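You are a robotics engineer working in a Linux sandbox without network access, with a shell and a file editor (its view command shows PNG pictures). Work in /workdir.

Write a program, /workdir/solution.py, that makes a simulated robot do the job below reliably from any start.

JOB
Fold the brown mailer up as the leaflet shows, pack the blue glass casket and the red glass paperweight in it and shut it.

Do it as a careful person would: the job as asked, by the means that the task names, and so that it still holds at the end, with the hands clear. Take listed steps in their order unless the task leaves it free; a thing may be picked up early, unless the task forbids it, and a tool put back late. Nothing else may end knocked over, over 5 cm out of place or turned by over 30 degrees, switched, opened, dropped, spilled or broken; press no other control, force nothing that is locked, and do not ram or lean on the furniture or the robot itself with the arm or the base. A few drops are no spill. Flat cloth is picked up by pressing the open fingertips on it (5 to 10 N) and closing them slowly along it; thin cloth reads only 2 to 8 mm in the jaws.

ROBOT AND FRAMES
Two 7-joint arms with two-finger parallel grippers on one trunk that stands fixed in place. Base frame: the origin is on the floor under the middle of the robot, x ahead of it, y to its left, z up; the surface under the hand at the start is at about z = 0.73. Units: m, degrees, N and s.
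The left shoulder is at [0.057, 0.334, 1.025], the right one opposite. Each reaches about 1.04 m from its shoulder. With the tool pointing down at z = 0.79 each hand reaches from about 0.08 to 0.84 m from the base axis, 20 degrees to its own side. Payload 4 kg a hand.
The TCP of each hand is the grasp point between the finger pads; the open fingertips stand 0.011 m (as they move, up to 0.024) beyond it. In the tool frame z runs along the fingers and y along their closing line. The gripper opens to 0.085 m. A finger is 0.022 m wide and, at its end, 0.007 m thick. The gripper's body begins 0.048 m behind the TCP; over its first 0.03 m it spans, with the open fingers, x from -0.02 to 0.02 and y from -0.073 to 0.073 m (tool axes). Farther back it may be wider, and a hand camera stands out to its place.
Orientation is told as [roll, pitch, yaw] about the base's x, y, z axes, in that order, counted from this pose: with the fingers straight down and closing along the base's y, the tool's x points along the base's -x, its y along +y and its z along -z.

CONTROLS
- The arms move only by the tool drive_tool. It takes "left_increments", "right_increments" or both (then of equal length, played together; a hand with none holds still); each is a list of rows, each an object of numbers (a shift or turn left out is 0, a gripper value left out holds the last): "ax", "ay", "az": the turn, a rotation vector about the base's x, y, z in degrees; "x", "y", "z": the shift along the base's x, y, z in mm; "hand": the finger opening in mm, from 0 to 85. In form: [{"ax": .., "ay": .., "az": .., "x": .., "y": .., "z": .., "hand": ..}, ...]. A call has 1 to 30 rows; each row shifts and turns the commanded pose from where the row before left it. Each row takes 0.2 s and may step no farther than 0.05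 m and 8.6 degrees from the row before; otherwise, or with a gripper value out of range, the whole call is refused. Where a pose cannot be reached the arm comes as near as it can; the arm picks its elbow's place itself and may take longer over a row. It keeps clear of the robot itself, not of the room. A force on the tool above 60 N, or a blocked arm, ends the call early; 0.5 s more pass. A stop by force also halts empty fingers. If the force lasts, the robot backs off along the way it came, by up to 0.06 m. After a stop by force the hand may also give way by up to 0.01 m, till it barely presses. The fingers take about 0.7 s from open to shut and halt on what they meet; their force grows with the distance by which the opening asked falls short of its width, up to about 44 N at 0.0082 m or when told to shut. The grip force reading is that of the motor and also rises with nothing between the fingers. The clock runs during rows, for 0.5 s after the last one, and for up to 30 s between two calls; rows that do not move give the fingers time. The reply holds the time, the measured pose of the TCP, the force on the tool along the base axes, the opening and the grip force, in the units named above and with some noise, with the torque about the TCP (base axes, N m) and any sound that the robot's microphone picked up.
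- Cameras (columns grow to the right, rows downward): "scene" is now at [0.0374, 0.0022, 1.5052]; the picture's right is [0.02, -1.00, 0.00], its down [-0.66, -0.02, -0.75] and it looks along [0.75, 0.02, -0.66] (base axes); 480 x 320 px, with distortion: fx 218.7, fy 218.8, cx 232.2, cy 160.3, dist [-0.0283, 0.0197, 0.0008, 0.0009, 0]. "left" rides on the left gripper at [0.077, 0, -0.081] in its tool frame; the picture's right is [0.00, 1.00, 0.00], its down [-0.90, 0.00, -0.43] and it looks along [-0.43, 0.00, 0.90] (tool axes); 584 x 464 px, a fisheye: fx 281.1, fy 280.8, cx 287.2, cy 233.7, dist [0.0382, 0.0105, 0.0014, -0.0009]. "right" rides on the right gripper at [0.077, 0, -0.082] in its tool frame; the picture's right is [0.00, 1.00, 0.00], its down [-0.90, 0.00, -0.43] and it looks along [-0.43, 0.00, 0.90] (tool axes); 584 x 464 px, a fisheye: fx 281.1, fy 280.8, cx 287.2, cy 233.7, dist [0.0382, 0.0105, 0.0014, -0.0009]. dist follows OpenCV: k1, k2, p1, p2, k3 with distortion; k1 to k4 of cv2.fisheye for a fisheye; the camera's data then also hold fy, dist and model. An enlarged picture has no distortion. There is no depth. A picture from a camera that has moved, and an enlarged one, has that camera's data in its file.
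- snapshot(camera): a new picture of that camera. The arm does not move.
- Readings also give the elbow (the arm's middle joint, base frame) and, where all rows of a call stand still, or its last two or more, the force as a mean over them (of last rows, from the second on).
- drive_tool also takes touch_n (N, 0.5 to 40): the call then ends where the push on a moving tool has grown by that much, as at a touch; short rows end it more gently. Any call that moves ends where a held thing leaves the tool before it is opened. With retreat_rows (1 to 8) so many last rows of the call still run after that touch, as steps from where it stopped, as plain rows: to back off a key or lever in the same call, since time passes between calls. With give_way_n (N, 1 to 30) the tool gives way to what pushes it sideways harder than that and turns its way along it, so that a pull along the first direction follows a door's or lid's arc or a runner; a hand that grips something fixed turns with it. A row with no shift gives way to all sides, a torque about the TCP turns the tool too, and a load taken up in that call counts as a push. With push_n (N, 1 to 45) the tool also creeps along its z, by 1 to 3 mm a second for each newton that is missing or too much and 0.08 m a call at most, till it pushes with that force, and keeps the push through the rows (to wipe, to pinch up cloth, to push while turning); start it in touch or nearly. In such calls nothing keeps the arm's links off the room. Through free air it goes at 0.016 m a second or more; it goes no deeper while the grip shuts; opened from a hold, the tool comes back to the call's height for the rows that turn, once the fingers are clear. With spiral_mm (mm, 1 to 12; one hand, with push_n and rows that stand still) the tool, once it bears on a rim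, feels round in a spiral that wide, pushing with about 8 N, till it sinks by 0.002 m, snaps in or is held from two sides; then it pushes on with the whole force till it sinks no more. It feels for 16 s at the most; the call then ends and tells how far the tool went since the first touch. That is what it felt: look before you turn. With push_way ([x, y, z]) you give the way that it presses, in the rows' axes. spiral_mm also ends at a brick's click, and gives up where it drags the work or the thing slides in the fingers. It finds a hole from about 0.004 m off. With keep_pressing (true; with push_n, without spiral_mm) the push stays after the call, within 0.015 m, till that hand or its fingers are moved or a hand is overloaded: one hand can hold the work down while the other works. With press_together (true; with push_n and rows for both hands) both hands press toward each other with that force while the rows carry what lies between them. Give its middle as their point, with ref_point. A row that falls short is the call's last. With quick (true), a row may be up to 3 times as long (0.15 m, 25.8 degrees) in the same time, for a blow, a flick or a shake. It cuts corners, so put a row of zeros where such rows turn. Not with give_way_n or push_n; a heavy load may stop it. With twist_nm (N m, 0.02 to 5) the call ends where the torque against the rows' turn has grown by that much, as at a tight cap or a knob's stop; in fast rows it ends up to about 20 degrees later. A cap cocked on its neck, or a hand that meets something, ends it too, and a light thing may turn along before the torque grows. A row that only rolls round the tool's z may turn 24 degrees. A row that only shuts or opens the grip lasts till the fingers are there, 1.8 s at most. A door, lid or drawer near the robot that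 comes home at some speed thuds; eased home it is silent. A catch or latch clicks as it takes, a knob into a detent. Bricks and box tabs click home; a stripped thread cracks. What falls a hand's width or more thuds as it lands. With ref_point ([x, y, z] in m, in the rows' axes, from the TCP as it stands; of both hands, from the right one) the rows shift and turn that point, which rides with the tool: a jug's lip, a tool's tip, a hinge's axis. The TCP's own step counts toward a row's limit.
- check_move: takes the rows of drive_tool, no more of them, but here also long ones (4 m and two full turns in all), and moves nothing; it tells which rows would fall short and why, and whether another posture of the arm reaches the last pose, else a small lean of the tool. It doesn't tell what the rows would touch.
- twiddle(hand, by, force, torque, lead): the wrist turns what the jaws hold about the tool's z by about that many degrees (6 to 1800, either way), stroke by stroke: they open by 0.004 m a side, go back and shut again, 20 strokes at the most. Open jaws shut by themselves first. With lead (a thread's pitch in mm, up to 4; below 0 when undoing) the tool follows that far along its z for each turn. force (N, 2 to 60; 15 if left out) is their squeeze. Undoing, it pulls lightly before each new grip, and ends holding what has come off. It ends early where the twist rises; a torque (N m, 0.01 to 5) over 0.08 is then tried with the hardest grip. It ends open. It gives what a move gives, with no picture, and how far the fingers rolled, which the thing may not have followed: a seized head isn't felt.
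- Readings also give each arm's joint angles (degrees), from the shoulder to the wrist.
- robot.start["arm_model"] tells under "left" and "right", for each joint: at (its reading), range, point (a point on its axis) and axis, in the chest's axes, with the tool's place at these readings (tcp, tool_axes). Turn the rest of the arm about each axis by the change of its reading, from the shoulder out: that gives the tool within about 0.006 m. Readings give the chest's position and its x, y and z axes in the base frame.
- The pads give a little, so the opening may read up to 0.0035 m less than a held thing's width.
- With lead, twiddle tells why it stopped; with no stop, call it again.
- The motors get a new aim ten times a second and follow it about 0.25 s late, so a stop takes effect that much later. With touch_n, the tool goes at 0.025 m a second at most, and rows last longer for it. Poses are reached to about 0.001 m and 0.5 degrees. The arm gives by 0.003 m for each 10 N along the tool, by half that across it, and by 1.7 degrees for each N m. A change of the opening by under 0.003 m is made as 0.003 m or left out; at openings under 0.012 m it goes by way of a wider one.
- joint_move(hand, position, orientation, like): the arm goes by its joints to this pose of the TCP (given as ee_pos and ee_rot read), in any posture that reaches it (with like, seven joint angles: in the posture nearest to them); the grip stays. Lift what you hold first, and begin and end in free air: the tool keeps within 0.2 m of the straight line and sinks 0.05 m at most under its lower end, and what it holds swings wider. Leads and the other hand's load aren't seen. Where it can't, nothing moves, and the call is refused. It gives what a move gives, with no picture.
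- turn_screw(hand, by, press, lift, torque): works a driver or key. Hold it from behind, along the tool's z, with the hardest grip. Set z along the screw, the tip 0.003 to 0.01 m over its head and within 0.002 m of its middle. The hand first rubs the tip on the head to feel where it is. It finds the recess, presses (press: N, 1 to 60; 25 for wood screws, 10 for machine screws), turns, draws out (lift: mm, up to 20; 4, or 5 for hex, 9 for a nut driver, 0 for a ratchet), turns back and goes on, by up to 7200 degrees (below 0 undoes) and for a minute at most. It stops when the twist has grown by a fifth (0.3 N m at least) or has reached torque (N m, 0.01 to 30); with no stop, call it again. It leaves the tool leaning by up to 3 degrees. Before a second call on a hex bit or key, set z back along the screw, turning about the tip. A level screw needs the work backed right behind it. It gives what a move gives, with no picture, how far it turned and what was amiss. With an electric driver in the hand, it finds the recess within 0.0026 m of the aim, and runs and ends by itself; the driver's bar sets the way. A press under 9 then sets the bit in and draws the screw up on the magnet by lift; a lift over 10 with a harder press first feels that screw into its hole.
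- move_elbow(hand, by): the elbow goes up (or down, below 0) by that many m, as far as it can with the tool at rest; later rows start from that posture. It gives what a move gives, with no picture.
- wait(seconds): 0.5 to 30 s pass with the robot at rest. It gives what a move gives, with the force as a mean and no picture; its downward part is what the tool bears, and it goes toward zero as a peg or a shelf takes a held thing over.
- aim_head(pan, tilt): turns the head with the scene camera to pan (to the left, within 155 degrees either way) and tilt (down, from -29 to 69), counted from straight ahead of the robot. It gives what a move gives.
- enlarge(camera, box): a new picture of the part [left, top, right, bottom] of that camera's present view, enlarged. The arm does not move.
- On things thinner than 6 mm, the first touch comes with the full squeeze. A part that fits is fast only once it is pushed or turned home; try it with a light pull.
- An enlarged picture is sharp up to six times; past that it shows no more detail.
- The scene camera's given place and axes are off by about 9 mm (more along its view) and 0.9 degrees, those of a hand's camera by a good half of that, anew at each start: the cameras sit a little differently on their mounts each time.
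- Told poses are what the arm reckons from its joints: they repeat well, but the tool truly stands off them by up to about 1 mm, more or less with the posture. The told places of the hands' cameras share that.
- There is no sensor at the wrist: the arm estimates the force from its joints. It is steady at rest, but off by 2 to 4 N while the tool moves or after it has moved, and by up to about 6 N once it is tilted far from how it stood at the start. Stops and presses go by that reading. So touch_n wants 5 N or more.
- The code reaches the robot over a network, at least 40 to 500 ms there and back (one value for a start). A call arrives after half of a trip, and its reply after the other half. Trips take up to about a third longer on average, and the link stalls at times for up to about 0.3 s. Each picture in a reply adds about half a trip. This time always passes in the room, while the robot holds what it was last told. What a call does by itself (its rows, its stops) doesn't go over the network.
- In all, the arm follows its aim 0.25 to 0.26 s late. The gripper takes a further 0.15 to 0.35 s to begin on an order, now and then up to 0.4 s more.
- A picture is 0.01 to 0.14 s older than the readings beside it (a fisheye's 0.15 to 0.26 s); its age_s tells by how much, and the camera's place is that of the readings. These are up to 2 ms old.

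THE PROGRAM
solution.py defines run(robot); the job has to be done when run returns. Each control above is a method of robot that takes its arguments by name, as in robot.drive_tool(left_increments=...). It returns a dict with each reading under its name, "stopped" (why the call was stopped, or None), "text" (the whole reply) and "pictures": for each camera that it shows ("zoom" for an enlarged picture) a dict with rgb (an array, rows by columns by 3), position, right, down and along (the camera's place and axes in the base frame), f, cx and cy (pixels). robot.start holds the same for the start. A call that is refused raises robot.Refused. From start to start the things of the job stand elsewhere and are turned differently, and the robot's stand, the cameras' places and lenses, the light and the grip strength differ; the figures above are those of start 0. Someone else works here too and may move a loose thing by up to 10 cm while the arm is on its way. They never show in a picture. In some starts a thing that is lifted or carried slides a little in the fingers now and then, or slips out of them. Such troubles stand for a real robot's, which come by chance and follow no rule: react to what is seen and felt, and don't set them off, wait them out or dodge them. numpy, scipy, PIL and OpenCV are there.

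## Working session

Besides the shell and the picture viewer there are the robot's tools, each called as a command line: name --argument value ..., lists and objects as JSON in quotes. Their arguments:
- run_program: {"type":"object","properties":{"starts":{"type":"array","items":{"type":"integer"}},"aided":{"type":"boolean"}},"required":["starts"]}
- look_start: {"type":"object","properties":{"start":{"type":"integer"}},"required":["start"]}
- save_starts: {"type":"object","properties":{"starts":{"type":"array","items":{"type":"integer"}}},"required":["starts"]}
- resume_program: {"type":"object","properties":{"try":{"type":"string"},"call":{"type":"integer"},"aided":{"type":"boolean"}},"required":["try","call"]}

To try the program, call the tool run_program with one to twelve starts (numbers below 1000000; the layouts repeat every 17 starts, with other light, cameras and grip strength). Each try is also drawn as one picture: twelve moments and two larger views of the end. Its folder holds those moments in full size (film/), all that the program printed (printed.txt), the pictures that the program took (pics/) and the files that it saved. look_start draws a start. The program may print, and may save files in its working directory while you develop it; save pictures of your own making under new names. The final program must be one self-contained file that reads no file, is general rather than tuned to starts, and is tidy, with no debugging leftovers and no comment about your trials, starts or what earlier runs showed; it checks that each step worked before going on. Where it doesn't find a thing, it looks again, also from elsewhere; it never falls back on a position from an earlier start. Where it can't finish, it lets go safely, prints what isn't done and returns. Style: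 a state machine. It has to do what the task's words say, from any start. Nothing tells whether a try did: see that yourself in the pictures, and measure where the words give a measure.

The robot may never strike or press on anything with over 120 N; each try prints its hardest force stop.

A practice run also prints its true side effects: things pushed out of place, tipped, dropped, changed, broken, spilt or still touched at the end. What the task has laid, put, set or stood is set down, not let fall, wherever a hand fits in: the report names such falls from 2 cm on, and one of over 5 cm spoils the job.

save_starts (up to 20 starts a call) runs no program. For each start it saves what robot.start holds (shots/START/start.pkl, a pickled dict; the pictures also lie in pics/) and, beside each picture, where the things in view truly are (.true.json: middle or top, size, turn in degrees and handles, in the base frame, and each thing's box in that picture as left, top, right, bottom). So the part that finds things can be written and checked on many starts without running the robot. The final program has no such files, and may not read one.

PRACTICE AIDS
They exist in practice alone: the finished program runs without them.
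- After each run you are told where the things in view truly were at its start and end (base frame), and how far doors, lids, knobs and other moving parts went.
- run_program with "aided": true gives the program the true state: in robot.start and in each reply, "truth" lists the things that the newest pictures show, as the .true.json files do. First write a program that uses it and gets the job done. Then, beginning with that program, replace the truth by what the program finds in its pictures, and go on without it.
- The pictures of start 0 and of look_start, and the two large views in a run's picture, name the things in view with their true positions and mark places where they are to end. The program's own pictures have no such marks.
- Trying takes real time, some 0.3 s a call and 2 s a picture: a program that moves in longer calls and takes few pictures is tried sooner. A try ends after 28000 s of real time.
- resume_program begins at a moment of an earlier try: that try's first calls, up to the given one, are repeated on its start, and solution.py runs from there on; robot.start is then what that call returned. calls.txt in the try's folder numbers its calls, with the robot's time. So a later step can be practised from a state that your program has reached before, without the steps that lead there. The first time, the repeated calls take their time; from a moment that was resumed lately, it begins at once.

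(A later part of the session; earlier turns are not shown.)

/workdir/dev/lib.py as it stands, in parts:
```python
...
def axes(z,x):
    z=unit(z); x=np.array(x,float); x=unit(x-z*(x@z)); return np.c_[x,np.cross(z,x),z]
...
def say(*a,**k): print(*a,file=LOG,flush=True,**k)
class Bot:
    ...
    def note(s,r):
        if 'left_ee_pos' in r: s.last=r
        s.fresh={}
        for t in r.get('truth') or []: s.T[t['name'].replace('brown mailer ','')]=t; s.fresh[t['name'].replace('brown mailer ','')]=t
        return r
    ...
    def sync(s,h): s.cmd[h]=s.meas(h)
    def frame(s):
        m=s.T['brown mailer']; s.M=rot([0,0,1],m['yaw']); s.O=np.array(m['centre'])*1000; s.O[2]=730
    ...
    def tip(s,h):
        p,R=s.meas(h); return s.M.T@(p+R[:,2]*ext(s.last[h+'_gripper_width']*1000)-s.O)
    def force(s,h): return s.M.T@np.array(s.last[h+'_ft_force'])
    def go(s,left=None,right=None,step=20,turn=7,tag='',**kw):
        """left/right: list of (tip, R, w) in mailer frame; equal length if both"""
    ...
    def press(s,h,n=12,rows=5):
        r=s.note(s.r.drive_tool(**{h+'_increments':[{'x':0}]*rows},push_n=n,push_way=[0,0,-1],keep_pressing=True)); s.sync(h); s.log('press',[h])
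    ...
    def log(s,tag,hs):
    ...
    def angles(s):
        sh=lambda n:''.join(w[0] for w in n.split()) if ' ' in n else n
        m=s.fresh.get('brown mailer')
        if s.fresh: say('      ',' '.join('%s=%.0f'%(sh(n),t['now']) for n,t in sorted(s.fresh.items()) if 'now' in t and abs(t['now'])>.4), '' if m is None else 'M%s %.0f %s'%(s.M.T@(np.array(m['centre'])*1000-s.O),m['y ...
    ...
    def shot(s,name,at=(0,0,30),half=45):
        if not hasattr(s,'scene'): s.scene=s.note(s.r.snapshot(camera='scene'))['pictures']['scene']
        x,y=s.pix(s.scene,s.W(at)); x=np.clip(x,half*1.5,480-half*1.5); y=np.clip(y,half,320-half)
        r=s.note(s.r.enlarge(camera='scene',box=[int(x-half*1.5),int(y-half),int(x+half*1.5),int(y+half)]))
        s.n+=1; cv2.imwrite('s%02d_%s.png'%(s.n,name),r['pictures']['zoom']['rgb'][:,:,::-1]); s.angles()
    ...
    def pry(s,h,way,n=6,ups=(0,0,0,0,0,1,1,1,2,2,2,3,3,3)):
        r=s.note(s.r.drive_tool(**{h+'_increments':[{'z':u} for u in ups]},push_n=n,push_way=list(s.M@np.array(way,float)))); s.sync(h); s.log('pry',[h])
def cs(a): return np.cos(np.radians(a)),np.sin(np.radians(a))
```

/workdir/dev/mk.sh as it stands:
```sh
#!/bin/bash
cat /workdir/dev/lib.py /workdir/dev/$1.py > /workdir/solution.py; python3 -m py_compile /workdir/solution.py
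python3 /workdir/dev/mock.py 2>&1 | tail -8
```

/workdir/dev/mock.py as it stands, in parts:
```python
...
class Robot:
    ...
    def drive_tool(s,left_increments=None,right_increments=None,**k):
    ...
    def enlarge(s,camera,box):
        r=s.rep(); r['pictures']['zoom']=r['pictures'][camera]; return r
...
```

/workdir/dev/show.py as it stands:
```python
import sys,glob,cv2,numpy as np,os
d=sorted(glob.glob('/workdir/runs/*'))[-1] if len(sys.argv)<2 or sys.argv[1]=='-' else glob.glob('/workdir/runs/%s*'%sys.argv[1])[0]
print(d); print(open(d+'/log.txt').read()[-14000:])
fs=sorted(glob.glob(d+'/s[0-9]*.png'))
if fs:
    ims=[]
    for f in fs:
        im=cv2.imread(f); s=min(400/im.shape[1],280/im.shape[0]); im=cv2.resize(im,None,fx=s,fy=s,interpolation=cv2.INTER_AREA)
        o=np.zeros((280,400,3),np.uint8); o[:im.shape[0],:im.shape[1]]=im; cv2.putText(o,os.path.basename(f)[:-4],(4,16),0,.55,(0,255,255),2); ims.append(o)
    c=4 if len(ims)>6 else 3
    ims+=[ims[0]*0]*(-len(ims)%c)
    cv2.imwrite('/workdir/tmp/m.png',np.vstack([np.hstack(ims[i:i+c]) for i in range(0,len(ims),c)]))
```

run_program --starts '[5]' --aided true

```text
start 5: the program ran to its end; ended at 67 s after 39 calls; force stops 0; side effects: post box is still touched; picture: runs/012_start5/film.png
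truly, at the start (base frame, m): brown mailer middle [0.465, 0.213, 0.731], turned -93.0 degrees; blue glass casket middle [0.581, -0.246, 0.752], turned -134.0 degrees; brown mailer inside top [0.469, 0.213, 0.733], turned -93.0 degrees; red glass paperweight middle [0.513, -0.166, 0.75], turned 124.0 degrees; brown mailer left back ear middle [0.561, 0.318, 0.731], turned to 0.0 degrees (shut 90.0, open 0.0); brown mailer left wall top middle [0.475, 0.373, 0.731], turned to 0.0 degrees (shut 90.0, open 0.0); brown mailer left lid wing middle [0.65, 0.304, 0.731], turned to 0.0 degrees (shut 90.0, open 0.0); brown mailer left inner wall middle [0.477, 0.409, 0.731], turned to 0.0 degrees (shut 90.0, open 0.0); brown mailer left outer wall middle [0.473, 0.335, 0.731], turned to -0.0 degrees (shut 90.0, open 0.0); brown mailer back wall middle [0.556, 0.208, 0.731], turned to -0.0 degrees (shut 90.0, open 0.0); brown mailer lid middle [0.645, 0.202, 0.731], turned to -0.0 degrees (shut 90.0, open 0.0); brown mailer left front ear middle [0.383, 0.328, 0.731], turned to -0.0 degrees (shut 90.0, open 0.0); brown mailer tuck flap middle [0.729, 0.197, 0.731], turned to -0.0 degrees (shut 90.0, open 0.0); brown mailer right inner wall middle [0.454, 0.017, 0.731], turned to 0.0 degrees (shut 90.0, open 0.0); order board middle [0.552, -0.212, 0.735], turned -140.0 degrees; brown mailer front wall middle [0.375, 0.218, 0.731], turned to 0.0 degrees (shut 90.0, open 0.0)
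truly, at the end (base frame, m): brown mailer middle [0.468, 0.216, 0.731], turned -94.0 degrees; blue glass casket middle [0.581, -0.246, 0.752], turned -134.0 degrees; brown mailer inside top [0.472, 0.216, 0.733], turned -94.0 degrees; red glass paperweight middle [0.513, -0.166, 0.75], turned 124.0 degrees; brown mailer right outer wall middle [0.46, 0.094, 0.732], turned to 0.1 degrees (shut 90.0, open 0.0); brown mailer right back ear middle [0.55, 0.101, 0.732], turned to 0.0 degrees (shut 90.0, open 0.0); brown mailer back wall middle [0.559, 0.21, 0.731], turned to 0.0 degrees (shut 90.0, open 0.0); brown mailer right wall top middle [0.458, 0.057, 0.732], turned to -0.0 degrees (shut 90.0, open 0.0); brown mailer front wall middle [0.378, 0.222, 0.732], turned to 0.4 degrees (shut 90.0, open 0.0); brown mailer right front ear middle [0.372, 0.112, 0.732], turned to 0.0 degrees (shut 90.0, open 0.0); brown mailer left front ear middle [0.386, 0.332, 0.732], turned to -0.0 degrees (shut 90.0, open 0.0); brown mailer right inner wall middle [0.455, 0.02, 0.732], turned to -0.0 degrees (shut 90.0, open 0.0); brown mailer right lid wing middle [0.641, 0.103, 0.732], turned to 0.0 degrees (shut 90.0, open 0.0); brown mailer left outer wall middle [0.476, 0.338, 0.732], turned to -0.0 degrees (shut 90.0, open 0.0); brown mailer lid middle [0.647, 0.205, 0.732], turned to -0.0 degrees (shut 90.0, open 0.0); brown mailer left back ear middle [0.564, 0.32, 0.732], turned to 0.0 degrees (shut 90.0, open 0.0)
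truly, parts that move: brown mailer left back ear turns from 90 (shut) to 0 (open) degrees: 0 at the start, 0 to 0 on the way, 0 at the end; brown mailer left wall top turns from 90 (shut) to 0 (open) degrees: 0 at the start, 0 to 0 on the way, -0 at the end; brown mailer left lid wing turns from 90 (shut) to 0 (open) degrees: 0 at the start, 0 to 0 on the way, 0 at the end; brown mailer left inner wall turns from 90 (shut) to 0 (open) degrees: 0 at the start, 0 to 0 on the way, 0 at the end; brown mailer left outer wall turns from 90 (shut) to 0 (open) degrees: -0 at the start, -0 to -0 on the way, -0 at the end; brown mailer back wall turns from 90 (shut) to 0 (open) degrees: -0 at the start, -0 to -0 on the way, 0 at the end; brown mailer lid turns from 90 (shut) to 0 (open) degrees: -0 at the start, -0 to -0 on the way, -0 at the end; brown mailer left front ear turns from 90 (shut) to 0 (open) degrees: -0 at the start, -0 to -0 on the way, -0 at the end
```

```bash
cd /workdir; python3 dev/show.py
```

```text
/workdir/runs/012_start5
           t=3 | r tip[49.  19.7  9.2] F[-0.6 -1.   0. ]        M[0. 0. 1.] -93 0
press      t=5 | r tip[49.  20.9  3.5] F[ 7.3 -7.3 28.8]        M[-1.1  0.9  1. ] -93 0
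C z0 0.3
  v-125.4 z0.4 F[-1.2  0.6] a=0.0 m=0
  v-125.1 z0.3 F[-1.5  2.6] a=0.0 m=0
  v-123.8 z0.0 F[-2.3  3.6] a=0.0 m=0
  v-123.1 z0.3 F[-3.1  4.2] a=0.0 m=0
  v-122.8 z1.6 F[-3.5  0.8] a=1.0 m=-0
  v-122.9 z3.3 F[-3.3  0.1] a=2.5 m=-0
  v-122.8 z6.1 F[-0.4  1. ] a=0.8 m=1
flat       t=25 | l tip[ -45.  -111.2   79.8] F[-1.1 -0.3  0.6]       fw=1 M[-1.1  0.9  1. ] -93 0
D z0 2.7
  v-124.8 z2.9 F[-0.7  1.3] a=0.8 m=0
  v-124.2 z2.1 F[-1.2  1.7] a=0.8 m=0
  v-122.9 z2.7 F[0.3 1.5] a=0.3 m=0
  v-122.5 z2.6 F[-0.6  3.2] a=0.0 m=0
  v-121.4 z4.4 F[-0.5  1.8] a=0.0 m=0
  v-121.2 z6.2 F[-0.8 -0.2] a=0.0 m=0
  v-120.9 z9.1 F[-0.1  0.1] a=0.0 m=0
flat       t=46 | l tip[ -44.2 -107.6   34.4] F[-0.3  0.5  2.9] left hand out of reach, approached as far as the arm can: row 4 (row 4: joint 4 at its end (1 is at the shoulder); short by 0.01 m and 0.0 degrees)        M[0. 0. 1.] -93 0
B z0 -0.4
  v-124.9 z-0.0 F[-1.   1.3] a=0.0 m=-0
  v-124.4 z-0.4 F[-1.6  2.2] a=0.0 m=-0
  v-123.8 z-0.3 F[-3.3  1. ] a=0.0 m=-0
  v-123.7 z-0.5 F[-6.1  2.6] a=0.0 m=-0
  v-123.7 z1.0 F[-4.9  0.3] a=1.1 m=-0
  v-123.2 z3.0 F[-4.1 -0.9] a=2.7 m=1
  v-123.0 z5.7 F[-3.9 -0.6] a=4.8 m=1
  v-120.7 z9.7 F[-0.8  0. ] a=0.4 m=1
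flat       t=67 | l tip[ -45.4 -109.9   80.2] F[-1.2  0.2 -1.4]        M[-1.1  0.9  1. ] -94 0
```

```bash
cd /workdir; cat > dev/e7.py <<'E'
def run(robot):
    b=Bot(robot); b.frame()
    RH=axes([-.57,0,-.82],[0,-1,0])
    b.go(right=[([40,10,120],RH,0),([40,10,8],RH,0)],step=40)
    b.press('right',35); b.frame()
    R=axes([0,0,-1],[0,1,0]); Rm=axes([0,0,-1],[-1,0,0])
    P=lambda v,z,u=-45:([u,v,z],R,0)
    b.go(left=[([-60,-60,180],Rm,0),P(-145,160),P(-145,6)],step=30)
    b.go(left=[P(-145,-5)],step=2,touch_n=6)
    z0=b.tip('left')[2]
    b.go(left=[P(-137,z0)],step=2,tag='near')
    b.pry('left',[0,1,0],13,(0,0,0,0,0,0,1,1,2,2))
    b.pry('left',[0,1,0],13,(2,2,3,3,3))
    b.pry('left',[0,1,0],10,(3,3,3,3,3,3))
    if b.T['front wall']['now']<10: return
    def at(a,drop):
        c,s=cs(a)
        if a<=90: return P(-56.5-68*c-1.5*s-11+1,max(3,68*s-drop))
        return P(-56.5-50*c-1.5*s-11,1.5+50*s)
    b.go(left=[P(-150,45)],step=6,tag='off')
    b.go(left=[P(-145,3),at(15,20)],step=6,tag='re')
    for a0,a in ((15,50),(28,70),(50,90),(70,105),(85,120),(100,135)):
        b.go(left=[at(x,20) for x in np.linspace(a0,a,4)],step=6,tag='to%d'%a)
        b.go(left=[at(x,20) for x in np.linspace(a,a-50,4)[1:]],step=6,tag='off')
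        if a==120:
            b.note(robot.wait(seconds=10)); b.angles()
            b.note(robot.wait(seconds=30)); b.angles()
    b.shot('front',(0,0,30))
E
dev/mk.sh e7
```

```text
mock ok 9 calls 23 s
```

run_program --starts '[5]' --aided true

```text
start 5: the program ran to its end; ended at 24 s after 9 calls; force stops 0; side effects: post box is still touched; picture: runs/013_start5/film.png
truly, at the start (base frame, m): brown mailer middle [0.465, 0.213, 0.731], turned -93.0 degrees; blue glass casket middle [0.581, -0.246, 0.752], turned -134.0 degrees; brown mailer inside top [0.469, 0.213, 0.733], turned -93.0 degrees; red glass paperweight middle [0.513, -0.166, 0.75], turned 124.0 degrees; brown mailer left back ear middle [0.561, 0.318, 0.731], turned to 0.0 degrees (shut 90.0, open 0.0); brown mailer left wall top middle [0.475, 0.373, 0.731], turned to 0.0 degrees (shut 90.0, open 0.0); brown mailer left lid wing middle [0.65, 0.304, 0.731], turned to 0.0 degrees (shut 90.0, open 0.0); brown mailer left inner wall middle [0.477, 0.409, 0.731], turned to 0.0 degrees (shut 90.0, open 0.0); brown mailer left outer wall middle [0.473, 0.335, 0.731], turned to -0.0 degrees (shut 90.0, open 0.0); brown mailer back wall middle [0.556, 0.208, 0.731], turned to -0.0 degrees (shut 90.0, open 0.0); brown mailer lid middle [0.645, 0.202, 0.731], turned to -0.0 degrees (shut 90.0, open 0.0); brown mailer left front ear middle [0.383, 0.328, 0.731], turned to -0.0 degrees (shut 90.0, open 0.0); brown mailer tuck flap middle [0.729, 0.197, 0.731], turned to -0.0 degrees (shut 90.0, open 0.0); brown mailer right inner wall middle [0.454, 0.017, 0.731], turned to 0.0 degrees (shut 90.0, open 0.0); order board middle [0.552, -0.212, 0.735], turned -140.0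 degrees; brown mailer front wall middle [0.375, 0.218, 0.731], turned to 0.0 degrees (shut 90.0, open 0.0)
truly, at the end (base frame, m): brown mailer middle [0.473, 0.217, 0.731], turned -95.0 degrees; blue glass casket middle [0.581, -0.246, 0.752], turned -134.0 degrees; brown mailer inside top [0.477, 0.216, 0.733], turned -95.0 degrees; red glass paperweight middle [0.513, -0.166, 0.75], turned 124.0 degrees; brown mailer front wall middle [0.383, 0.225, 0.731], turned to 0.0 degrees (shut 90.0, open 0.0); brown mailer right outer wall middle [0.462, 0.095, 0.732], turned to 0.1 degrees (shut 90.0, open 0.0); brown mailer left front ear middle [0.395, 0.334, 0.732], turned to 0.0 degrees (shut 90.0, open 0.0); brown mailer right back ear middle [0.552, 0.099, 0.732], turned to 0.0 degrees (shut 90.0, open 0.0); brown mailer back wall middle [0.564, 0.208, 0.731], turned to 0.0 degrees (shut 90.0, open 0.0); brown mailer right wall top middle [0.459, 0.058, 0.732], turned to -0.0 degrees (shut 90.0, open 0.0); brown mailer right front ear middle [0.375, 0.115, 0.732], turned to 0.0 degrees (shut 90.0, open 0.0); brown mailer right inner wall middle [0.455, 0.021, 0.732], turned to -0.0 degrees (shut 90.0, open 0.0); brown mailer left outer wall middle [0.484, 0.339, 0.732], turned to 0.6 degrees (shut 90.0, open 0.0); brown mailer left wall top middle [0.488, 0.376, 0.732], turned to -0.1 degrees (shut 90.0, open 0.0); brown mailer right lid wing middle [0.643, 0.099, 0.732], turned to 0.0 degrees (shut 90.0, open 0.0); brown mailer lid middle [0.652, 0.2, 0.732], turned to -0.0 degrees (shut 90.0, open 0.0)
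truly, parts that move: brown mailer left back ear turns from 90 (shut) to 0 (open) degrees: 0 at the start, 0 to 0 on the way, 0 at the end; brown mailer left wall top turns from 90 (shut) to 0 (open) degrees: 0 at the start, -0.1 to 0 on the way, -0.1 at the end; brown mailer left lid wing turns from 90 (shut) to 0 (open) degrees: 0 at the start, 0 to 0 on the way, 0 at the end; brown mailer left inner wall turns from 90 (shut) to 0 (open) degrees: 0 at the start, 0 to 0 on the way, 0 at the end; brown mailer left outer wall turns from 90 (shut) to 0 (open) degrees: -0 at the start, -0 to 0.6 on the way, 0.6 at the end; brown mailer back wall turns from 90 (shut) to 0 (open) degrees: -0 at the start, -0 to -0 on the way, 0 at the end; brown mailer lid turns from 90 (shut) to 0 (open) degrees: -0 at the start, -0 to -0 on the way, -0 at the end; brown mailer left front ear turns from 90 (shut) to 0 (open) degrees: -0 at the start, -0 to -0 on the way, 0 at the end
```

```bash
cd /workdir; python3 dev/show.py
```

```text
/workdir/runs/013_start5
           t=3 | r tip[39.7  9.9  7.5] F[-0.3 -2.3  0.2]        M[0. 0. 1.] -93 0
press      t=5 | r tip[38.5 11.   3.7] F[ 9.5 -7.6 34.2]        M[-1.1  0.9  1. ] -93 0
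           t=13 | l tip[ -44.4 -145.7    6.5] F[-0.6  1.4  1.8]        M[-1.  -0.1  1. ] -93 0
           t=15 | l tip[ -44.3 -145.5   -0.2] F[-0.9 -0.1  2.5] STOP in row 6 (left hand): the force on the tool cha        M[-1.1  0.9  1. ] -93 0
near       t=17 | l tip[ -44.7 -137.3   -0.2] F[-1.5 -1.5  2. ]        M[-1.1  0.9  1. ] -93 0
pry        t=20 | l tip[ -46.7 -128.7    3.8] F[-5.7 -9.3  0. ]       fw=3 low=1 M[-2.3  4.9  1. ] -95 0
pry        t=22 | l tip[ -45.2 -116.6   18.7] F[-0.7 -0.7  0.2]       low=1 M[-3.4  6.8  1. ] -95 0
pry        t=23 | l tip[-45.2 -97.   36.8] F[-1.7 -1.   0.9]       low=1 M[-3.4  6.8  1. ] -95 0
```

```bash
cd /workdir; cat > dev/e8.py <<'E'
def run(robot):
    b=Bot(robot); b.frame()
    RH=axes([-.57,0,-.82],[-.82,0,.57]); RH=axes([-.57,0,-.82],[0,-1,0])
    b.go(right=[([10,30,120],RH,0),([10,30,8],RH,0)],step=40)
    b.press('right',30); b.frame()
    R=axes([0,0,-1],[0,1,0]); Rm=axes([0,0,-1],[-1,0,0])
    P=lambda v,z,u=-28:([u,v,z],R,0)
    b.go(left=[([-60,-90,180],Rm,0),P(-145,160),P(-145,6)],step=30)
    b.go(left=[P(-145,-5)],step=2,touch_n=6)
    z0=b.tip('left')[2]
    b.go(left=[P(-137,z0)],step=2,tag='near')
    b.log=lambda *a:None
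    v=-131.5
    for z in (0,0,1,2,3,4,5,6,7,8,9,10,12,14,17,20):
        b.go(left=[P(v+68-np.sqrt(68**2-z*z),z0+z)],step=1)
        t=b.tip('left'); m=b.M.T@(np.array(b.T['brown mailer']['centre'])*1000-b.O); F=b.force('left')
        say('  v%.1f z%.1f F%s T%s m=%.0f'%(t[1],t[2],F[1:],b.M.T@b.last['left_torque']*100,m[1]),[b.fresh.get(k,{}).get('now') for k in('front wall','left front ear','right front ear','left outer wall','right outer wall')],b.force('right'))
        v+=np.clip((F[1]+9)*.2,-.5,.7)
        if z in (3,6):
            r=robot.enlarge(camera='left',box=[237,270,337,370]); cv2.imwrite('s%02d.png'%z,r['pictures']['zoom']['rgb'][:,:,::-1])
        if z>3 and b.T['front wall']['now']<z*.3: break
E
dev/mk.sh e8
```

```text
mock ok 13 calls 24 s
```

run_program --starts '[5]' --aided true

```text
start 5: the program ran to its end; ended at 38 s after 24 calls; force stops 0; side effects: post box is still touched; picture: runs/014_start5/film.png
truly, at the start (base frame, m): brown mailer middle [0.465, 0.213, 0.731], turned -93.0 degrees; blue glass casket middle [0.581, -0.246, 0.752], turned -134.0 degrees; brown mailer inside top [0.469, 0.213, 0.733], turned -93.0 degrees; red glass paperweight middle [0.513, -0.166, 0.75], turned 124.0 degrees; brown mailer left back ear middle [0.561, 0.318, 0.731], turned to 0.0 degrees (shut 90.0, open 0.0); brown mailer left wall top middle [0.475, 0.373, 0.731], turned to 0.0 degrees (shut 90.0, open 0.0); brown mailer left lid wing middle [0.65, 0.304, 0.731], turned to 0.0 degrees (shut 90.0, open 0.0); brown mailer left inner wall middle [0.477, 0.409, 0.731], turned to 0.0 degrees (shut 90.0, open 0.0); brown mailer left outer wall middle [0.473, 0.335, 0.731], turned to -0.0 degrees (shut 90.0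, open 0.0); brown mailer back wall middle [0.556, 0.208, 0.731], turned to -0.0 degrees (shut 90.0, open 0.0); brown mailer lid middle [0.645, 0.202, 0.731], turned to -0.0 degrees (shut 90.0, open 0.0); brown mailer left front ear middle [0.383, 0.328, 0.731], turned to -0.0 degrees (shut 90.0, open 0.0); brown mailer tuck flap middle [0.729, 0.197, 0.731], turned to -0.0 degrees (shut 90.0, open 0.0); brown mailer right inner wall middle [0.454, 0.017, 0.731], turned to 0.0 degrees (shut 90.0, open 0.0); order board middle [0.552, -0.212, 0.735], turned -140.0 degrees; brown mailer front wall middle [0.375, 0.218, 0.731], turned to 0.0 degrees (shut 90.0, open 0.0)
truly, at the end (base frame, m): brown mailer middle [0.471, 0.217, 0.731], turned -94.0 degrees; blue glass casket middle [0.581, -0.246, 0.752], turned -134.0 degrees; brown mailer inside top [0.475, 0.217, 0.733], turned -94.0 degrees; red glass paperweight middle [0.513, -0.166, 0.75], turned 124.0 degrees; brown mailer front wall middle [0.381, 0.223, 0.732], turned to 0.0 degrees (shut 90.0, open 0.0); brown mailer back wall middle [0.562, 0.211, 0.731], turned to 0.0 degrees (shut 90.0, open 0.0); brown mailer left front ear middle [0.39, 0.333, 0.732], turned to -0.0 degrees (shut 90.0, open 0.0); brown mailer right outer wall middle [0.463, 0.095, 0.732], turned to 0.0 degrees (shut 90.0, open 0.0); brown mailer right back ear middle [0.552, 0.101, 0.732], turned to 0.0 degrees (shut 90.0, open 0.0); brown mailer right wall top middle [0.46, 0.057, 0.732], turned to -0.0 degrees (shut 90.0, open 0.0); brown mailer right front ear middle [0.375, 0.113, 0.732], turned to 0.0 degrees (shut 90.0, open 0.0); brown mailer left back ear middle [0.568, 0.32, 0.732], turned to 0.0 degrees (shut 90.0, open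 0.0); brown mailer left outer wall middle [0.48, 0.339, 0.731], turned to 0.0 degrees (shut 90.0, open 0.0); brown mailer lid middle [0.65, 0.204, 0.732], turned to -0.0 degrees (shut 90.0, open 0.0); brown mailer right lid wing middle [0.643, 0.102, 0.732], turned to 0.0 degrees (shut 90.0, open 0.0); brown mailer right inner wall middle [0.457, 0.021, 0.732], turned to -0.0 degrees (shut 90.0, open 0.0)
truly, parts that move: brown mailer left back ear turns from 90 (shut) to 0 (open) degrees: 0 at the start, 0 to 0 on the way, 0 at the end; brown mailer left wall top turns from 90 (shut) to 0 (open) degrees: 0 at the start, 0 to 0 on the way, 0 at the end; brown mailer left lid wing turns from 90 (shut) to 0 (open) degrees: 0 at the start, 0 to 0 on the way, 0 at the end; brown mailer left inner wall turns from 90 (shut) to 0 (open) degrees: 0 at the start, 0 to 0 on the way, 0 at the end; brown mailer left outer wall turns from 90 (shut) to 0 (open) degrees: -0 at the start, -0 to -0 on the way, 0 at the end; brown mailer back wall turns from 90 (shut) to 0 (open) degrees: -0 at the start, -0 to -0 on the way, 0 at the end; brown mailer lid turns from 90 (shut) to 0 (open) degrees: -0 at the start, -0 to -0 on the way, -0 at the end; brown mailer left front ear turns from 90 (shut) to 0 (open) degrees: -0 at the start, -0 to -0 on the way, -0 at the end
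```

```bash
cd /workdir; python3 dev/show.py
```

```text
/workdir/runs/014_start5
           t=3 | r tip[ 9.9 30.   8. ] F[ 0.1 -2.4  0.1]        M[0. 0. 1.] -93 0
press      t=5 | r tip[ 8.1 30.9  3.6] F[ 6.5 -7.5 28.4]        M[-2.   0.9  1. ] -93 0
           t=13 | l tip[ -27.8 -145.7    7.1] F[-0.3  1.8  1.7]        M[-0.1  1.   1. ] -93 0
           t=15 | l tip[ -27.6 -146.3   -0. ] F[-1.  -0.4  2.1] STOP in row 6 (left hand): the force on the tool cha        M[-0.1  1.   1. ] -93 0
near       t=17 | l tip[ -28.6 -135.8   -0.3] F[-0.9 -1.2  1.7]        M[-0.1  1.   1. ] -93 0
  v-133.8 z-0.3 F[-5.   1.4] T[  8.5 -46.6  -1. ] m=1 [0.0, -0.0, 0.0, 0.0, 0.0] [ 5.4 -6.8 28.6]
  v-133.4 z-0.3 F[-5.4  1.2] T[  9.5 -46.6   2. ] m=2 [0.0, -0.0, 0.0, 0.0, 0.0] [ 5.2 -6.6 28.4]
  v-132.8 z0.4 F[-5.  -0.1] T[  1.8 -54.   -3. ] m=2 [0.5, -0.0, 0.0, 0.0, 0.0] [ 4.7 -6.4 28.4]
  v-132.6 z0.7 F[-5.8 -0.6] T[ -6.4 -50.4  -7. ] m=2 [0.7, -0.0, 0.0, 0.0, 0.0] [ 4.6 -5.5 27.9]
  v-132.8 z1.4 F[-5.7 -0.4] T[ -7.3 -52.5  -6. ] m=2 [1.3, -0.0, 0.0, 0.0, 0.0] [ 5.3 -6.  29.4]
  v-132.2 z2.0 F[-6.9 -0.5] T[-11.7 -44.7   2. ] m=3 [1.8, -0.0, 0.0, 0.0, 0.0] [ 5.2 -5.3 29.3]
  v-131.8 z3.5 F[-6.8 -0.5] T[-14.2 -34.8   4. ] m=3 [3.2, -0.0, 0.0, 0.0, 0.0] [ 4.9 -5.  29.1]
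  v-131.6 z4.6 F[-6.9 -0.4] T[-15.4 -31.8  11. ] m=4 [4.2, -0.0, 0.0, 0.0, 0.0] [ 4.6 -4.7 28.9]
  v-131.5 z4.6 F[-6.5 -0.3] T[-18.1 -36.   10. ] m=4 [4.2, -0.0, 0.0, 0.0, 0.0] [ 4.3 -4.4 28.9]
  v-131.2 z6.1 F[-7.3 -0.1] T[ -7.7 -44.5  -7. ] m=4 [5.1, -0.0, 0.0, 0.0, 0.0] [ 4.3 -4.4 28.8]
  v-130.9 z6.8 F[-6.3 -0.4] T[-24.9 -41.4   7. ] m=4 [5.9, -0.0, 0.0, 0.0, 0.0] [ 4.2 -4.3 28.8]
  v-130.1 z7.5 F[-7.1 -0.8] T[-13.8 -23.8  -2. ] m=4 [6.6, -0.0, 0.0, 0.0, 0.0] [ 4.6 -4.3 28.4]
  v-130.0 z10.1 F[-8.1 -1.1] T[-14.2 -14.8   4. ] m=4 [8.7, -0.0, 0.0, 0.0, 0.0] [ 4.5 -4.2 28.3]
  v-129.3 z12.5 F[-7.8 -1.1] T[-11.6 -27.6   6. ] m=4 [10.7, -0.0, 0.0, 0.0, 0.0] [ 4.3 -4.1 28.2]
  v-128.7 z15.2 F[-8.7 -1.7] T[-14.4 -31.8 -13. ] m=5 [12.4, -0.0, 0.0, 0.0, 0.0] [ 4.3 -3.9 28.3]
  v-120.6 z20.0 F[0.3 0. ] T[ -4.3 -33.3 -11. ] m=5 [0.0, -0.0, 0.0, 0.0, 0.0] [ 4.7 -3.3 28.8]
```

View /workdir/tmp/m.png

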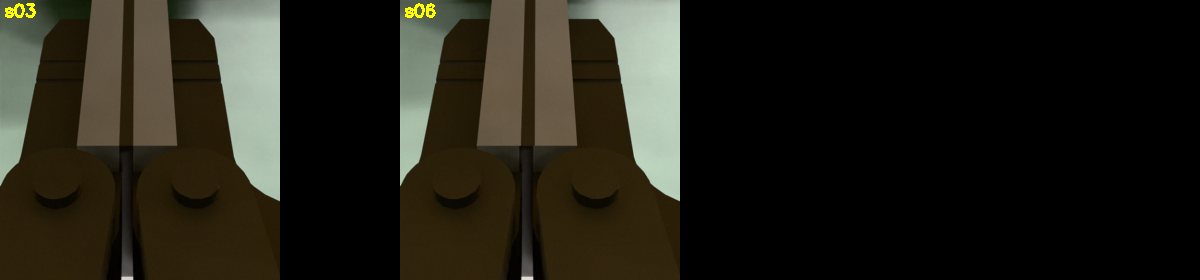

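```bash
cd /workdir
cat > dev/e9.py <<'E'
def run(robot):
    b=Bot(robot); b.frame()
    RH=axes([-.57,0,-.82],[0,-1,0])
    b.go(right=[([10,30,120],RH,0),([10,30,8],RH,0)],step=40)
    b.press('right',40); b.frame()
    R=axes([0,0,-1],[0,1,0]); Rm=axes([0,0,-1],[-1,0,0])
    P=lambda v,z,u=-28:([u,v,z],R,0)
    b.go(left=[([-60,-90,180],Rm,0),P(-145,160),P(-145,6)],step=30)
    b.go(left=[P(-145,-5)],step=2,touch_n=6)
    z0=b.tip('left')[2]
    def arc(a,bite):
        c,s=cs(a); return P(-56.5-11-68*c+bite*c,z0+68*s-bite*s*.45)
    b.go(left=[P(-137,z0),arc(0,4),arc(0,8)]+[arc(a,9+a/15) for a in (2,5,9,14,19,24,29,34,39,44)],step=8,tag='pry')
    if b.T['front wall']['now']<10: return
    def at(a,drop):
        c,s=cs(a)
        if a<=90: return P(-56.5-68*c-1.5*s-11+2,max(3,68*s-drop))
        return P(-56.5-50*c-1.5*s-11+2,1.5+50*s)
    b.go(left=[P(-150,50)],step=6,tag='off')
    b.go(left=[P(-145,3),at(15,20)],step=6,tag='re')
    for a0,a in ((15,55),(28,70),(45,90),(65,105),(80,120),(95,135)):
        b.go(left=[at(x,15) for x in np.linspace(a0,a,4)],step=6,tag='to%d'%a)
        b.go(left=[at(x,15) for x in np.linspace(a,a-50,4)[1:]],step=6,tag='off')
        if a==120:
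            b.note(robot.wait(seconds=10)); b.angles()
            b.note(robot.wait(seconds=30)); b.angles()
    b.shot('front',(0,0,30))
E
dev/mk.sh e9
```

```text
mock ok 6 calls 18 s
```

run_program --starts '[5]' --aided true

```text
start 5: the program ran to its end; ended at 18 s after 6 calls; force stops 1, the hardest at 60 N; side effects: post box is still touched; picture: runs/015_start5/film.png
truly, at the start (base frame, m): brown mailer middle [0.465, 0.213, 0.731], turned -93.0 degrees; blue glass casket middle [0.581, -0.246, 0.752], turned -134.0 degrees; brown mailer inside top [0.469, 0.213, 0.733], turned -93.0 degrees; red glass paperweight middle [0.513, -0.166, 0.75], turned 124.0 degrees; brown mailer left back ear middle [0.561, 0.318, 0.731], turned to 0.0 degrees (shut 90.0, open 0.0); brown mailer left wall top middle [0.475, 0.373, 0.731], turned to 0.0 degrees (shut 90.0, open 0.0); brown mailer left lid wing middle [0.65, 0.304, 0.731], turned to 0.0 degrees (shut 90.0, open 0.0); brown mailer left inner wall middle [0.477, 0.409, 0.731], turned to 0.0 degrees (shut 90.0, open 0.0); brown mailer left outer wall middle [0.473, 0.335, 0.731], turned to -0.0 degrees (shut 90.0, open 0.0); brown mailer back wall middle [0.556, 0.208, 0.731], turned to -0.0 degrees (shut 90.0, open 0.0); brown mailer lid middle [0.645, 0.202, 0.731], turned to -0.0 degrees (shut 90.0, open 0.0); brown mailer left front ear middle [0.383, 0.328, 0.731], turned to -0.0 degrees (shut 90.0, open 0.0); brown mailer tuck flap middle [0.729, 0.197, 0.731], turned to -0.0 degrees (shut 90.0, open 0.0); brown mailer right inner wall middle [0.454, 0.017, 0.731], turned to 0.0 degrees (shut 90.0, open 0.0); order board middle [0.552, -0.212, 0.735], turned -140.0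 degrees; brown mailer front wall middle [0.375, 0.218, 0.731], turned to 0.0 degrees (shut 90.0, open 0.0)
truly, at the end (base frame, m): brown mailer middle [0.47, 0.217, 0.731], turned -94.0 degrees; blue glass casket middle [0.581, -0.246, 0.752], turned -134.0 degrees; brown mailer inside top [0.474, 0.216, 0.733], turned -94.0 degrees; red glass paperweight middle [0.513, -0.166, 0.75], turned 124.0 degrees; brown mailer front wall middle [0.38, 0.223, 0.732], turned to 0.0 degrees (shut 90.0, open 0.0); brown mailer back wall middle [0.56, 0.211, 0.732], turned to 0.0 degrees (shut 90.0, open 0.0); brown mailer left front ear middle [0.388, 0.332, 0.732], turned to 0.2 degrees (shut 90.0, open 0.0); brown mailer right outer wall middle [0.462, 0.094, 0.732], turned to 0.2 degrees (shut 90.0, open 0.0); brown mailer right back ear middle [0.552, 0.101, 0.732], turned to 0.1 degrees (shut 90.0, open 0.0); brown mailer right wall top middle [0.46, 0.057, 0.732], turned to -0.0 degrees (shut 90.0, open 0.0); brown mailer right front ear middle [0.374, 0.113, 0.732], turned to 0.0 degrees (shut 90.0, open 0.0); brown mailer left back ear middle [0.566, 0.321, 0.732], turned to 0.3 degrees (shut 90.0, open 0.0); brown mailer left outer wall middle [0.478, 0.339, 0.732], turned to 0.3 degrees (shut 90.0, open 0.0); brown mailer lid middle [0.649, 0.205, 0.732], turned to -0.0 degrees (shut 90.0, open 0.0); brown mailer right lid wing middle [0.642, 0.103, 0.732], turned to 0.0 degrees (shut 90.0, open 0.0); brown mailer right inner wall middle [0.457, 0.02, 0.732], turned to -0.0 degrees (shut 90.0, open 0.0)
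truly, parts that move: brown mailer left back ear turns from 90 (shut) to 0 (open) degrees: 0 at the start, 0 to 0.3 on the way, 0.3 at the end; brown mailer left wall top turns from 90 (shut) to 0 (open) degrees: 0 at the start, 0 to 0 on the way, 0 at the end; brown mailer left lid wing turns from 90 (shut) to 0 (open) degrees: 0 at the start, 0 to 0 on the way, 0 at the end; brown mailer left inner wall turns from 90 (shut) to 0 (open) degrees: 0 at the start, 0 to 0 on the way, 0 at the end; brown mailer left outer wall turns from 90 (shut) to 0 (open) degrees: -0 at the start, -0 to 0.3 on the way, 0.3 at the end; brown mailer back wall turns from 90 (shut) to 0 (open) degrees: -0 at the start, -0 to -0 on the way, 0 at the end; brown mailer lid turns from 90 (shut) to 0 (open) degrees: -0 at the start, -0 to -0 on the way, -0 at the end; brown mailer left front ear turns from 90 (shut) to 0 (open) degrees: -0 at the start, -0 to 0.2 on the way, 0.2 at the end
```

```bash
cd /workdir; python3 dev/show.py
```

```text
/workdir/runs/015_start5
           t=3 | r tip[ 9.9 30.   8. ] F[ 0.1 -2.4  0.1]        M[0. 0. 1.] -93 0
press      t=5 | r tip[ 7.5 31.7  3.7] F[10.1 -9.8 34.5]        M[-2.1  1.9  1. ] -93 0
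           t=14 | l tip[ -28.3 -146.5    6.6] F[-0.1 -0.9  1.8]        M[-1.  -0.1  1. ] -93 0
           t=16 | l tip[ -27.6 -145.4   -0.1] F[-1.6 -0.3  3.2] STOP in row 6 (left hand): the force on the tool cha        M[-1.  -0.1  1. ] -93 0
pry        t=18 | l tip[ -29.2 -133.8   -0.2] F[-0.5 -0.3  0.9] STOP in row 5 (right hand): the force on the tool pa stops so far: 1, the hardest at 60 N        M[-2.2  2.9  1. ] -94 0
```

```bash
cd /workdir; cat >> dev/lib.py <<'E'
def hold(b,h,at,R,n=25,w=0,z=14):
    P=lambda z:([at[0],at[1],z],R,w)
    b.go(**{h:[P(z)]},step=30)
    b.go(**{h:[P(-3)]},step=2,touch_n=7)
    z=b.tip(h)[2]; f0=b.force(h)[2]; d=n/6
    for i in range(3):
        b.go(**{h:[P(z-d)]*2},step=2,tag='hold%.1f'%d)
        f=b.force(h)[2]
        if abs(f-n)<4: break
        d*=np.clip(n/max(f,1),.5,1.8)
E
python3 - <<'E'
s=open('/workdir/dev/e9.py').read()
s=s.replace("""    b.go(right=[([10,30,120],RH,0),([10,30,8],RH,0)],step=40)
    b.press('right',40); b.frame()""","""    b.go(right=[([10,30,120],RH,0)],step=40); hold(b,'right',(10,30),RH,30); b.frame()""")
s=s.replace("if b.T['front wall']","say(b.force('right'))\n    if b.T['front wall']")
open('/workdir/dev/e9.py','w').write(s)
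E
dev/mk.sh e9
```

```text
mock ok 10 calls 24 s
```

run_program --starts '[5]' --aided true

```text
start 5: the program ran to its end; ended at 25 s after 10 calls; force stops 0; side effects: post box is still touched; picture: runs/016_start5/film.png
truly, at the start (base frame, m): brown mailer middle [0.465, 0.213, 0.731], turned -93.0 degrees; blue glass casket middle [0.581, -0.246, 0.752], turned -134.0 degrees; brown mailer inside top [0.469, 0.213, 0.733], turned -93.0 degrees; red glass paperweight middle [0.513, -0.166, 0.75], turned 124.0 degrees; brown mailer left back ear middle [0.561, 0.318, 0.731], turned to 0.0 degrees (shut 90.0, open 0.0); brown mailer left wall top middle [0.475, 0.373, 0.731], turned to 0.0 degrees (shut 90.0, open 0.0); brown mailer left lid wing middle [0.65, 0.304, 0.731], turned to 0.0 degrees (shut 90.0, open 0.0); brown mailer left inner wall middle [0.477, 0.409, 0.731], turned to 0.0 degrees (shut 90.0, open 0.0); brown mailer left outer wall middle [0.473, 0.335, 0.731], turned to -0.0 degrees (shut 90.0, open 0.0); brown mailer back wall middle [0.556, 0.208, 0.731], turned to -0.0 degrees (shut 90.0, open 0.0); brown mailer lid middle [0.645, 0.202, 0.731], turned to -0.0 degrees (shut 90.0, open 0.0); brown mailer left front ear middle [0.383, 0.328, 0.731], turned to -0.0 degrees (shut 90.0, open 0.0); brown mailer tuck flap middle [0.729, 0.197, 0.731], turned to -0.0 degrees (shut 90.0, open 0.0); brown mailer right inner wall middle [0.454, 0.017, 0.731], turned to 0.0 degrees (shut 90.0, open 0.0); order board middle [0.552, -0.212, 0.735], turned -140.0 degrees; brown mailer front wall middle [0.375, 0.218, 0.731], turned to 0.0 degrees (shut 90.0, open 0.0)
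truly, at the end (base frame, m): brown mailer middle [0.474, 0.213, 0.731], turned -94.0 degrees; blue glass casket middle [0.581, -0.246, 0.752], turned -134.0 degrees; brown mailer inside top [0.478, 0.213, 0.733], turned -94.0 degrees; red glass paperweight middle [0.513, -0.166, 0.75], turned 124.0 degrees; brown mailer front wall middle [0.384, 0.219, 0.732], turned to 0.6 degrees (shut 90.0, open 0.0); brown mailer back wall middle [0.564, 0.207, 0.731], turned to 0.0 degrees (shut 90.0, open 0.0); brown mailer right outer wall middle [0.465, 0.091, 0.732], turned to 0.0 degrees (shut 90.0, open 0.0); brown mailer left front ear middle [0.392, 0.329, 0.732], turned to 0.0 degrees (shut 90.0, open 0.0); brown mailer right back ear middle [0.555, 0.097, 0.732], turned to 0.0 degrees (shut 90.0, open 0.0); brown mailer right wall top middle [0.463, 0.054, 0.732], turned to 0.0 degrees (shut 90.0, open 0.0); brown mailer right front ear middle [0.377, 0.109, 0.732], turned to 0.0 degrees (shut 90.0, open 0.0); brown mailer left outer wall middle [0.482, 0.335, 0.732], turned to 0.0 degrees (shut 90.0, open 0.0); brown mailer left back ear middle [0.57, 0.317, 0.732], turned to 0.0 degrees (shut 90.0, open 0.0); brown mailer lid middle [0.653, 0.201, 0.731], turned to -0.0 degrees (shut 90.0, open 0.0); brown mailer right inner wall middle [0.46, 0.017, 0.732], turned to 0.0 degrees (shut 90.0, open 0.0); brown mailer right lid wing middle [0.645, 0.099, 0.732], turned to 0.0 degrees (shut 90.0, open 0.0)
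truly, parts that move: brown mailer left back ear turns from 90 (shut) to 0 (open) degrees: 0 at the start, 0 to 0 on the way, 0 at the end; brown mailer left wall top turns from 90 (shut) to 0 (open) degrees: 0 at the start, 0 to 0 on the way, 0 at the end; brown mailer left lid wing turns from 90 (shut) to 0 (open) degrees: 0 at the start, 0 to 0 on the way, 0 at the end; brown mailer left inner wall turns from 90 (shut) to 0 (open) degrees: 0 at the start, 0 to 0 on the way, 0 at the end; brown mailer left outer wall turns from 90 (shut) to 0 (open) degrees: -0 at the start, -0 to -0 on the way, 0 at the end; brown mailer back wall turns from 90 (shut) to 0 (open) degrees: -0 at the start, -0 to -0 on the way, 0 at the end; brown mailer lid turns from 90 (shut) to 0 (open) degrees: -0 at the start, -0 to -0 on the way, -0 at the end; brown mailer left front ear turns from 90 (shut) to 0 (open) degrees: -0 at the start, -0 to -0 on the way, 0 at the end
```

```bash
cd /workdir; python3 dev/show.py
```

```text
/workdir/runs/016_start5
           t=3 | r tip[ 10.3  29.7 119.8] F[-0.4 -2.1  0.4]        M[0. 0. 1.] -93 0
           t=4 | r tip[ 9.7 29.9 14.4] F[-0.4 -1.5  0.3]        M[0. 0. 1.] -93 0
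           t=7 | r tip[ 9.5 30.2  5.1] F[-0.9 -1.1  2.8] STOP in row 9 (right hand): the force on the tool ch        M[-0.1  1.   1. ] -93 0
hold5.0    t=8 | r tip[ 9.4 30.2  4.4] F[-0.1 -1.8  7.4] ERR[0.2 0.4 4.2]        M[-0.1  1.   1. ] -93 0
hold9.0    t=10 | r tip[ 9.6 30.2  3.8] F[ 2.3 -3.5 13.4] ERR[0.2 0.2 7.5]        M[-0.1  1.   1. ] -93 0
hold16.2   t=12 | r tip[ 9.5 30.2  3.7] F[ 6.1 -5.8 22.6] ERR[ 0.2  0.2 14.6]        M[-0.1  1.   1. ] -93 0
           t=20 | l tip[ -28.5 -145.7    6.2] F[-2.5  1.3  2. ]        M[-1.  -0.1  1. ] -93 0
           t=22 | l tip[ -28.3 -145.    -0.4] F[-1.9 -0.1  1.5] STOP in row 6 (left hand): the force on the tool cha        M[-1.  -0.1  1. ] -93 0
pry        t=25 | l tip[ -28.2 -107.4   43.3] F[-0.9 -1.1  0.2]       fw=1 M[-0.4  8.   1. ] -94 0
[-0.2 -2.4  2.4]
```

```bash
cd /workdir
cat > dev/e10.py <<'E'
def run(robot):
    b=Bot(robot); b.frame()
    R=axes([0,0,-1],[0,1,0]); Rm=axes([0,0,-1],[-1,0,0])
    # drag test, one open hand
    b.go(left=[([0,40,150],Rm,85),([0,40,12],Rm,85)],step=30)
    r=b.note(robot.drive_tool(left_increments=[{'x':0}]*6,push_n=8)); b.sync('left'); b.log('p',['left'])
    r=b.note(robot.drive_tool(left_increments=[{'y':5}]*8,push_n=8)); b.sync('left'); b.log('shift',['left'])
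    r=b.note(robot.drive_tool(left_increments=[{'az':3}]*10,push_n=8)); b.sync('left'); b.log('turn',['left'])
    r=b.note(robot.drive_tool(left_increments=[{'az':-3}]*10,push_n=8)); b.sync('left'); b.log('turn',['left'])
    b.frame()
    b.go(left=[([0,40,100],Rm,85),([-60,-90,180],Rm,0)],step=30)
    RH=axes([-.3,-.2,-.93],[.3,-1,0])
    b.go(right=[([10,30,120],RH,0),([10,30,9],RH,0)],step=40)
    r=b.note(robot.drive_tool(right_increments=[{'x':0}]*8,push_n=30,keep_pressing=True)); b.sync('right'); b.log('press',['right']); b.frame()
    P=lambda v,z,u=-28:([u,v,z],R,0)
    b.go(left=[P(-145,160),P(-145,6)],step=30)
    b.go(left=[P(-145,-5)],step=2,touch_n=6)
    z0=b.tip('left')[2]
    def arc(a,bite):
        c,s=cs(a); return P(-56.5-11-68*c+bite*c,z0+68*s-bite*s*.45)
    b.go(left=[P(-137,z0),arc(0,4),arc(0,8)]+[arc(a,9+a/15) for a in (2,5,9,14,19,24,29,34,39,44)],step=8,tag='pry')
    say(b.force('right'))
    if b.T['front wall']['now']<10: return
    def at(a,drop):
        c,s=cs(a)
        if a<=90: return P(-56.5-68*c-1.5*s-11+2,max(3,68*s-drop))
        return P(-56.5-50*c-1.5*s-11+2,1.5+50*s)
    b.go(left=[P(-150,50)],step=6,tag='off')
    b.go(left=[P(-145,3),at(15,20)],step=6,tag='re')
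    for a0,a in ((15,55),(28,70),(45,90),(65,105),(80,120),(95,135)):
        b.go(left=[at(x,15) for x in np.linspace(a0,a,4)],step=6,tag='to%d'%a)
        b.go(left=[at(x,15) for x in np.linspace(a,a-50,4)[1:]],step=6,tag='off')
        if a==120:
            b.note(robot.wait(seconds=10)); b.angles()
            b.note(robot.wait(seconds=30)); b.angles()
    b.shot('front',(0,0,30))
E
dev/mk.sh e10
```

```text
mock ok 11 calls 32 s
```

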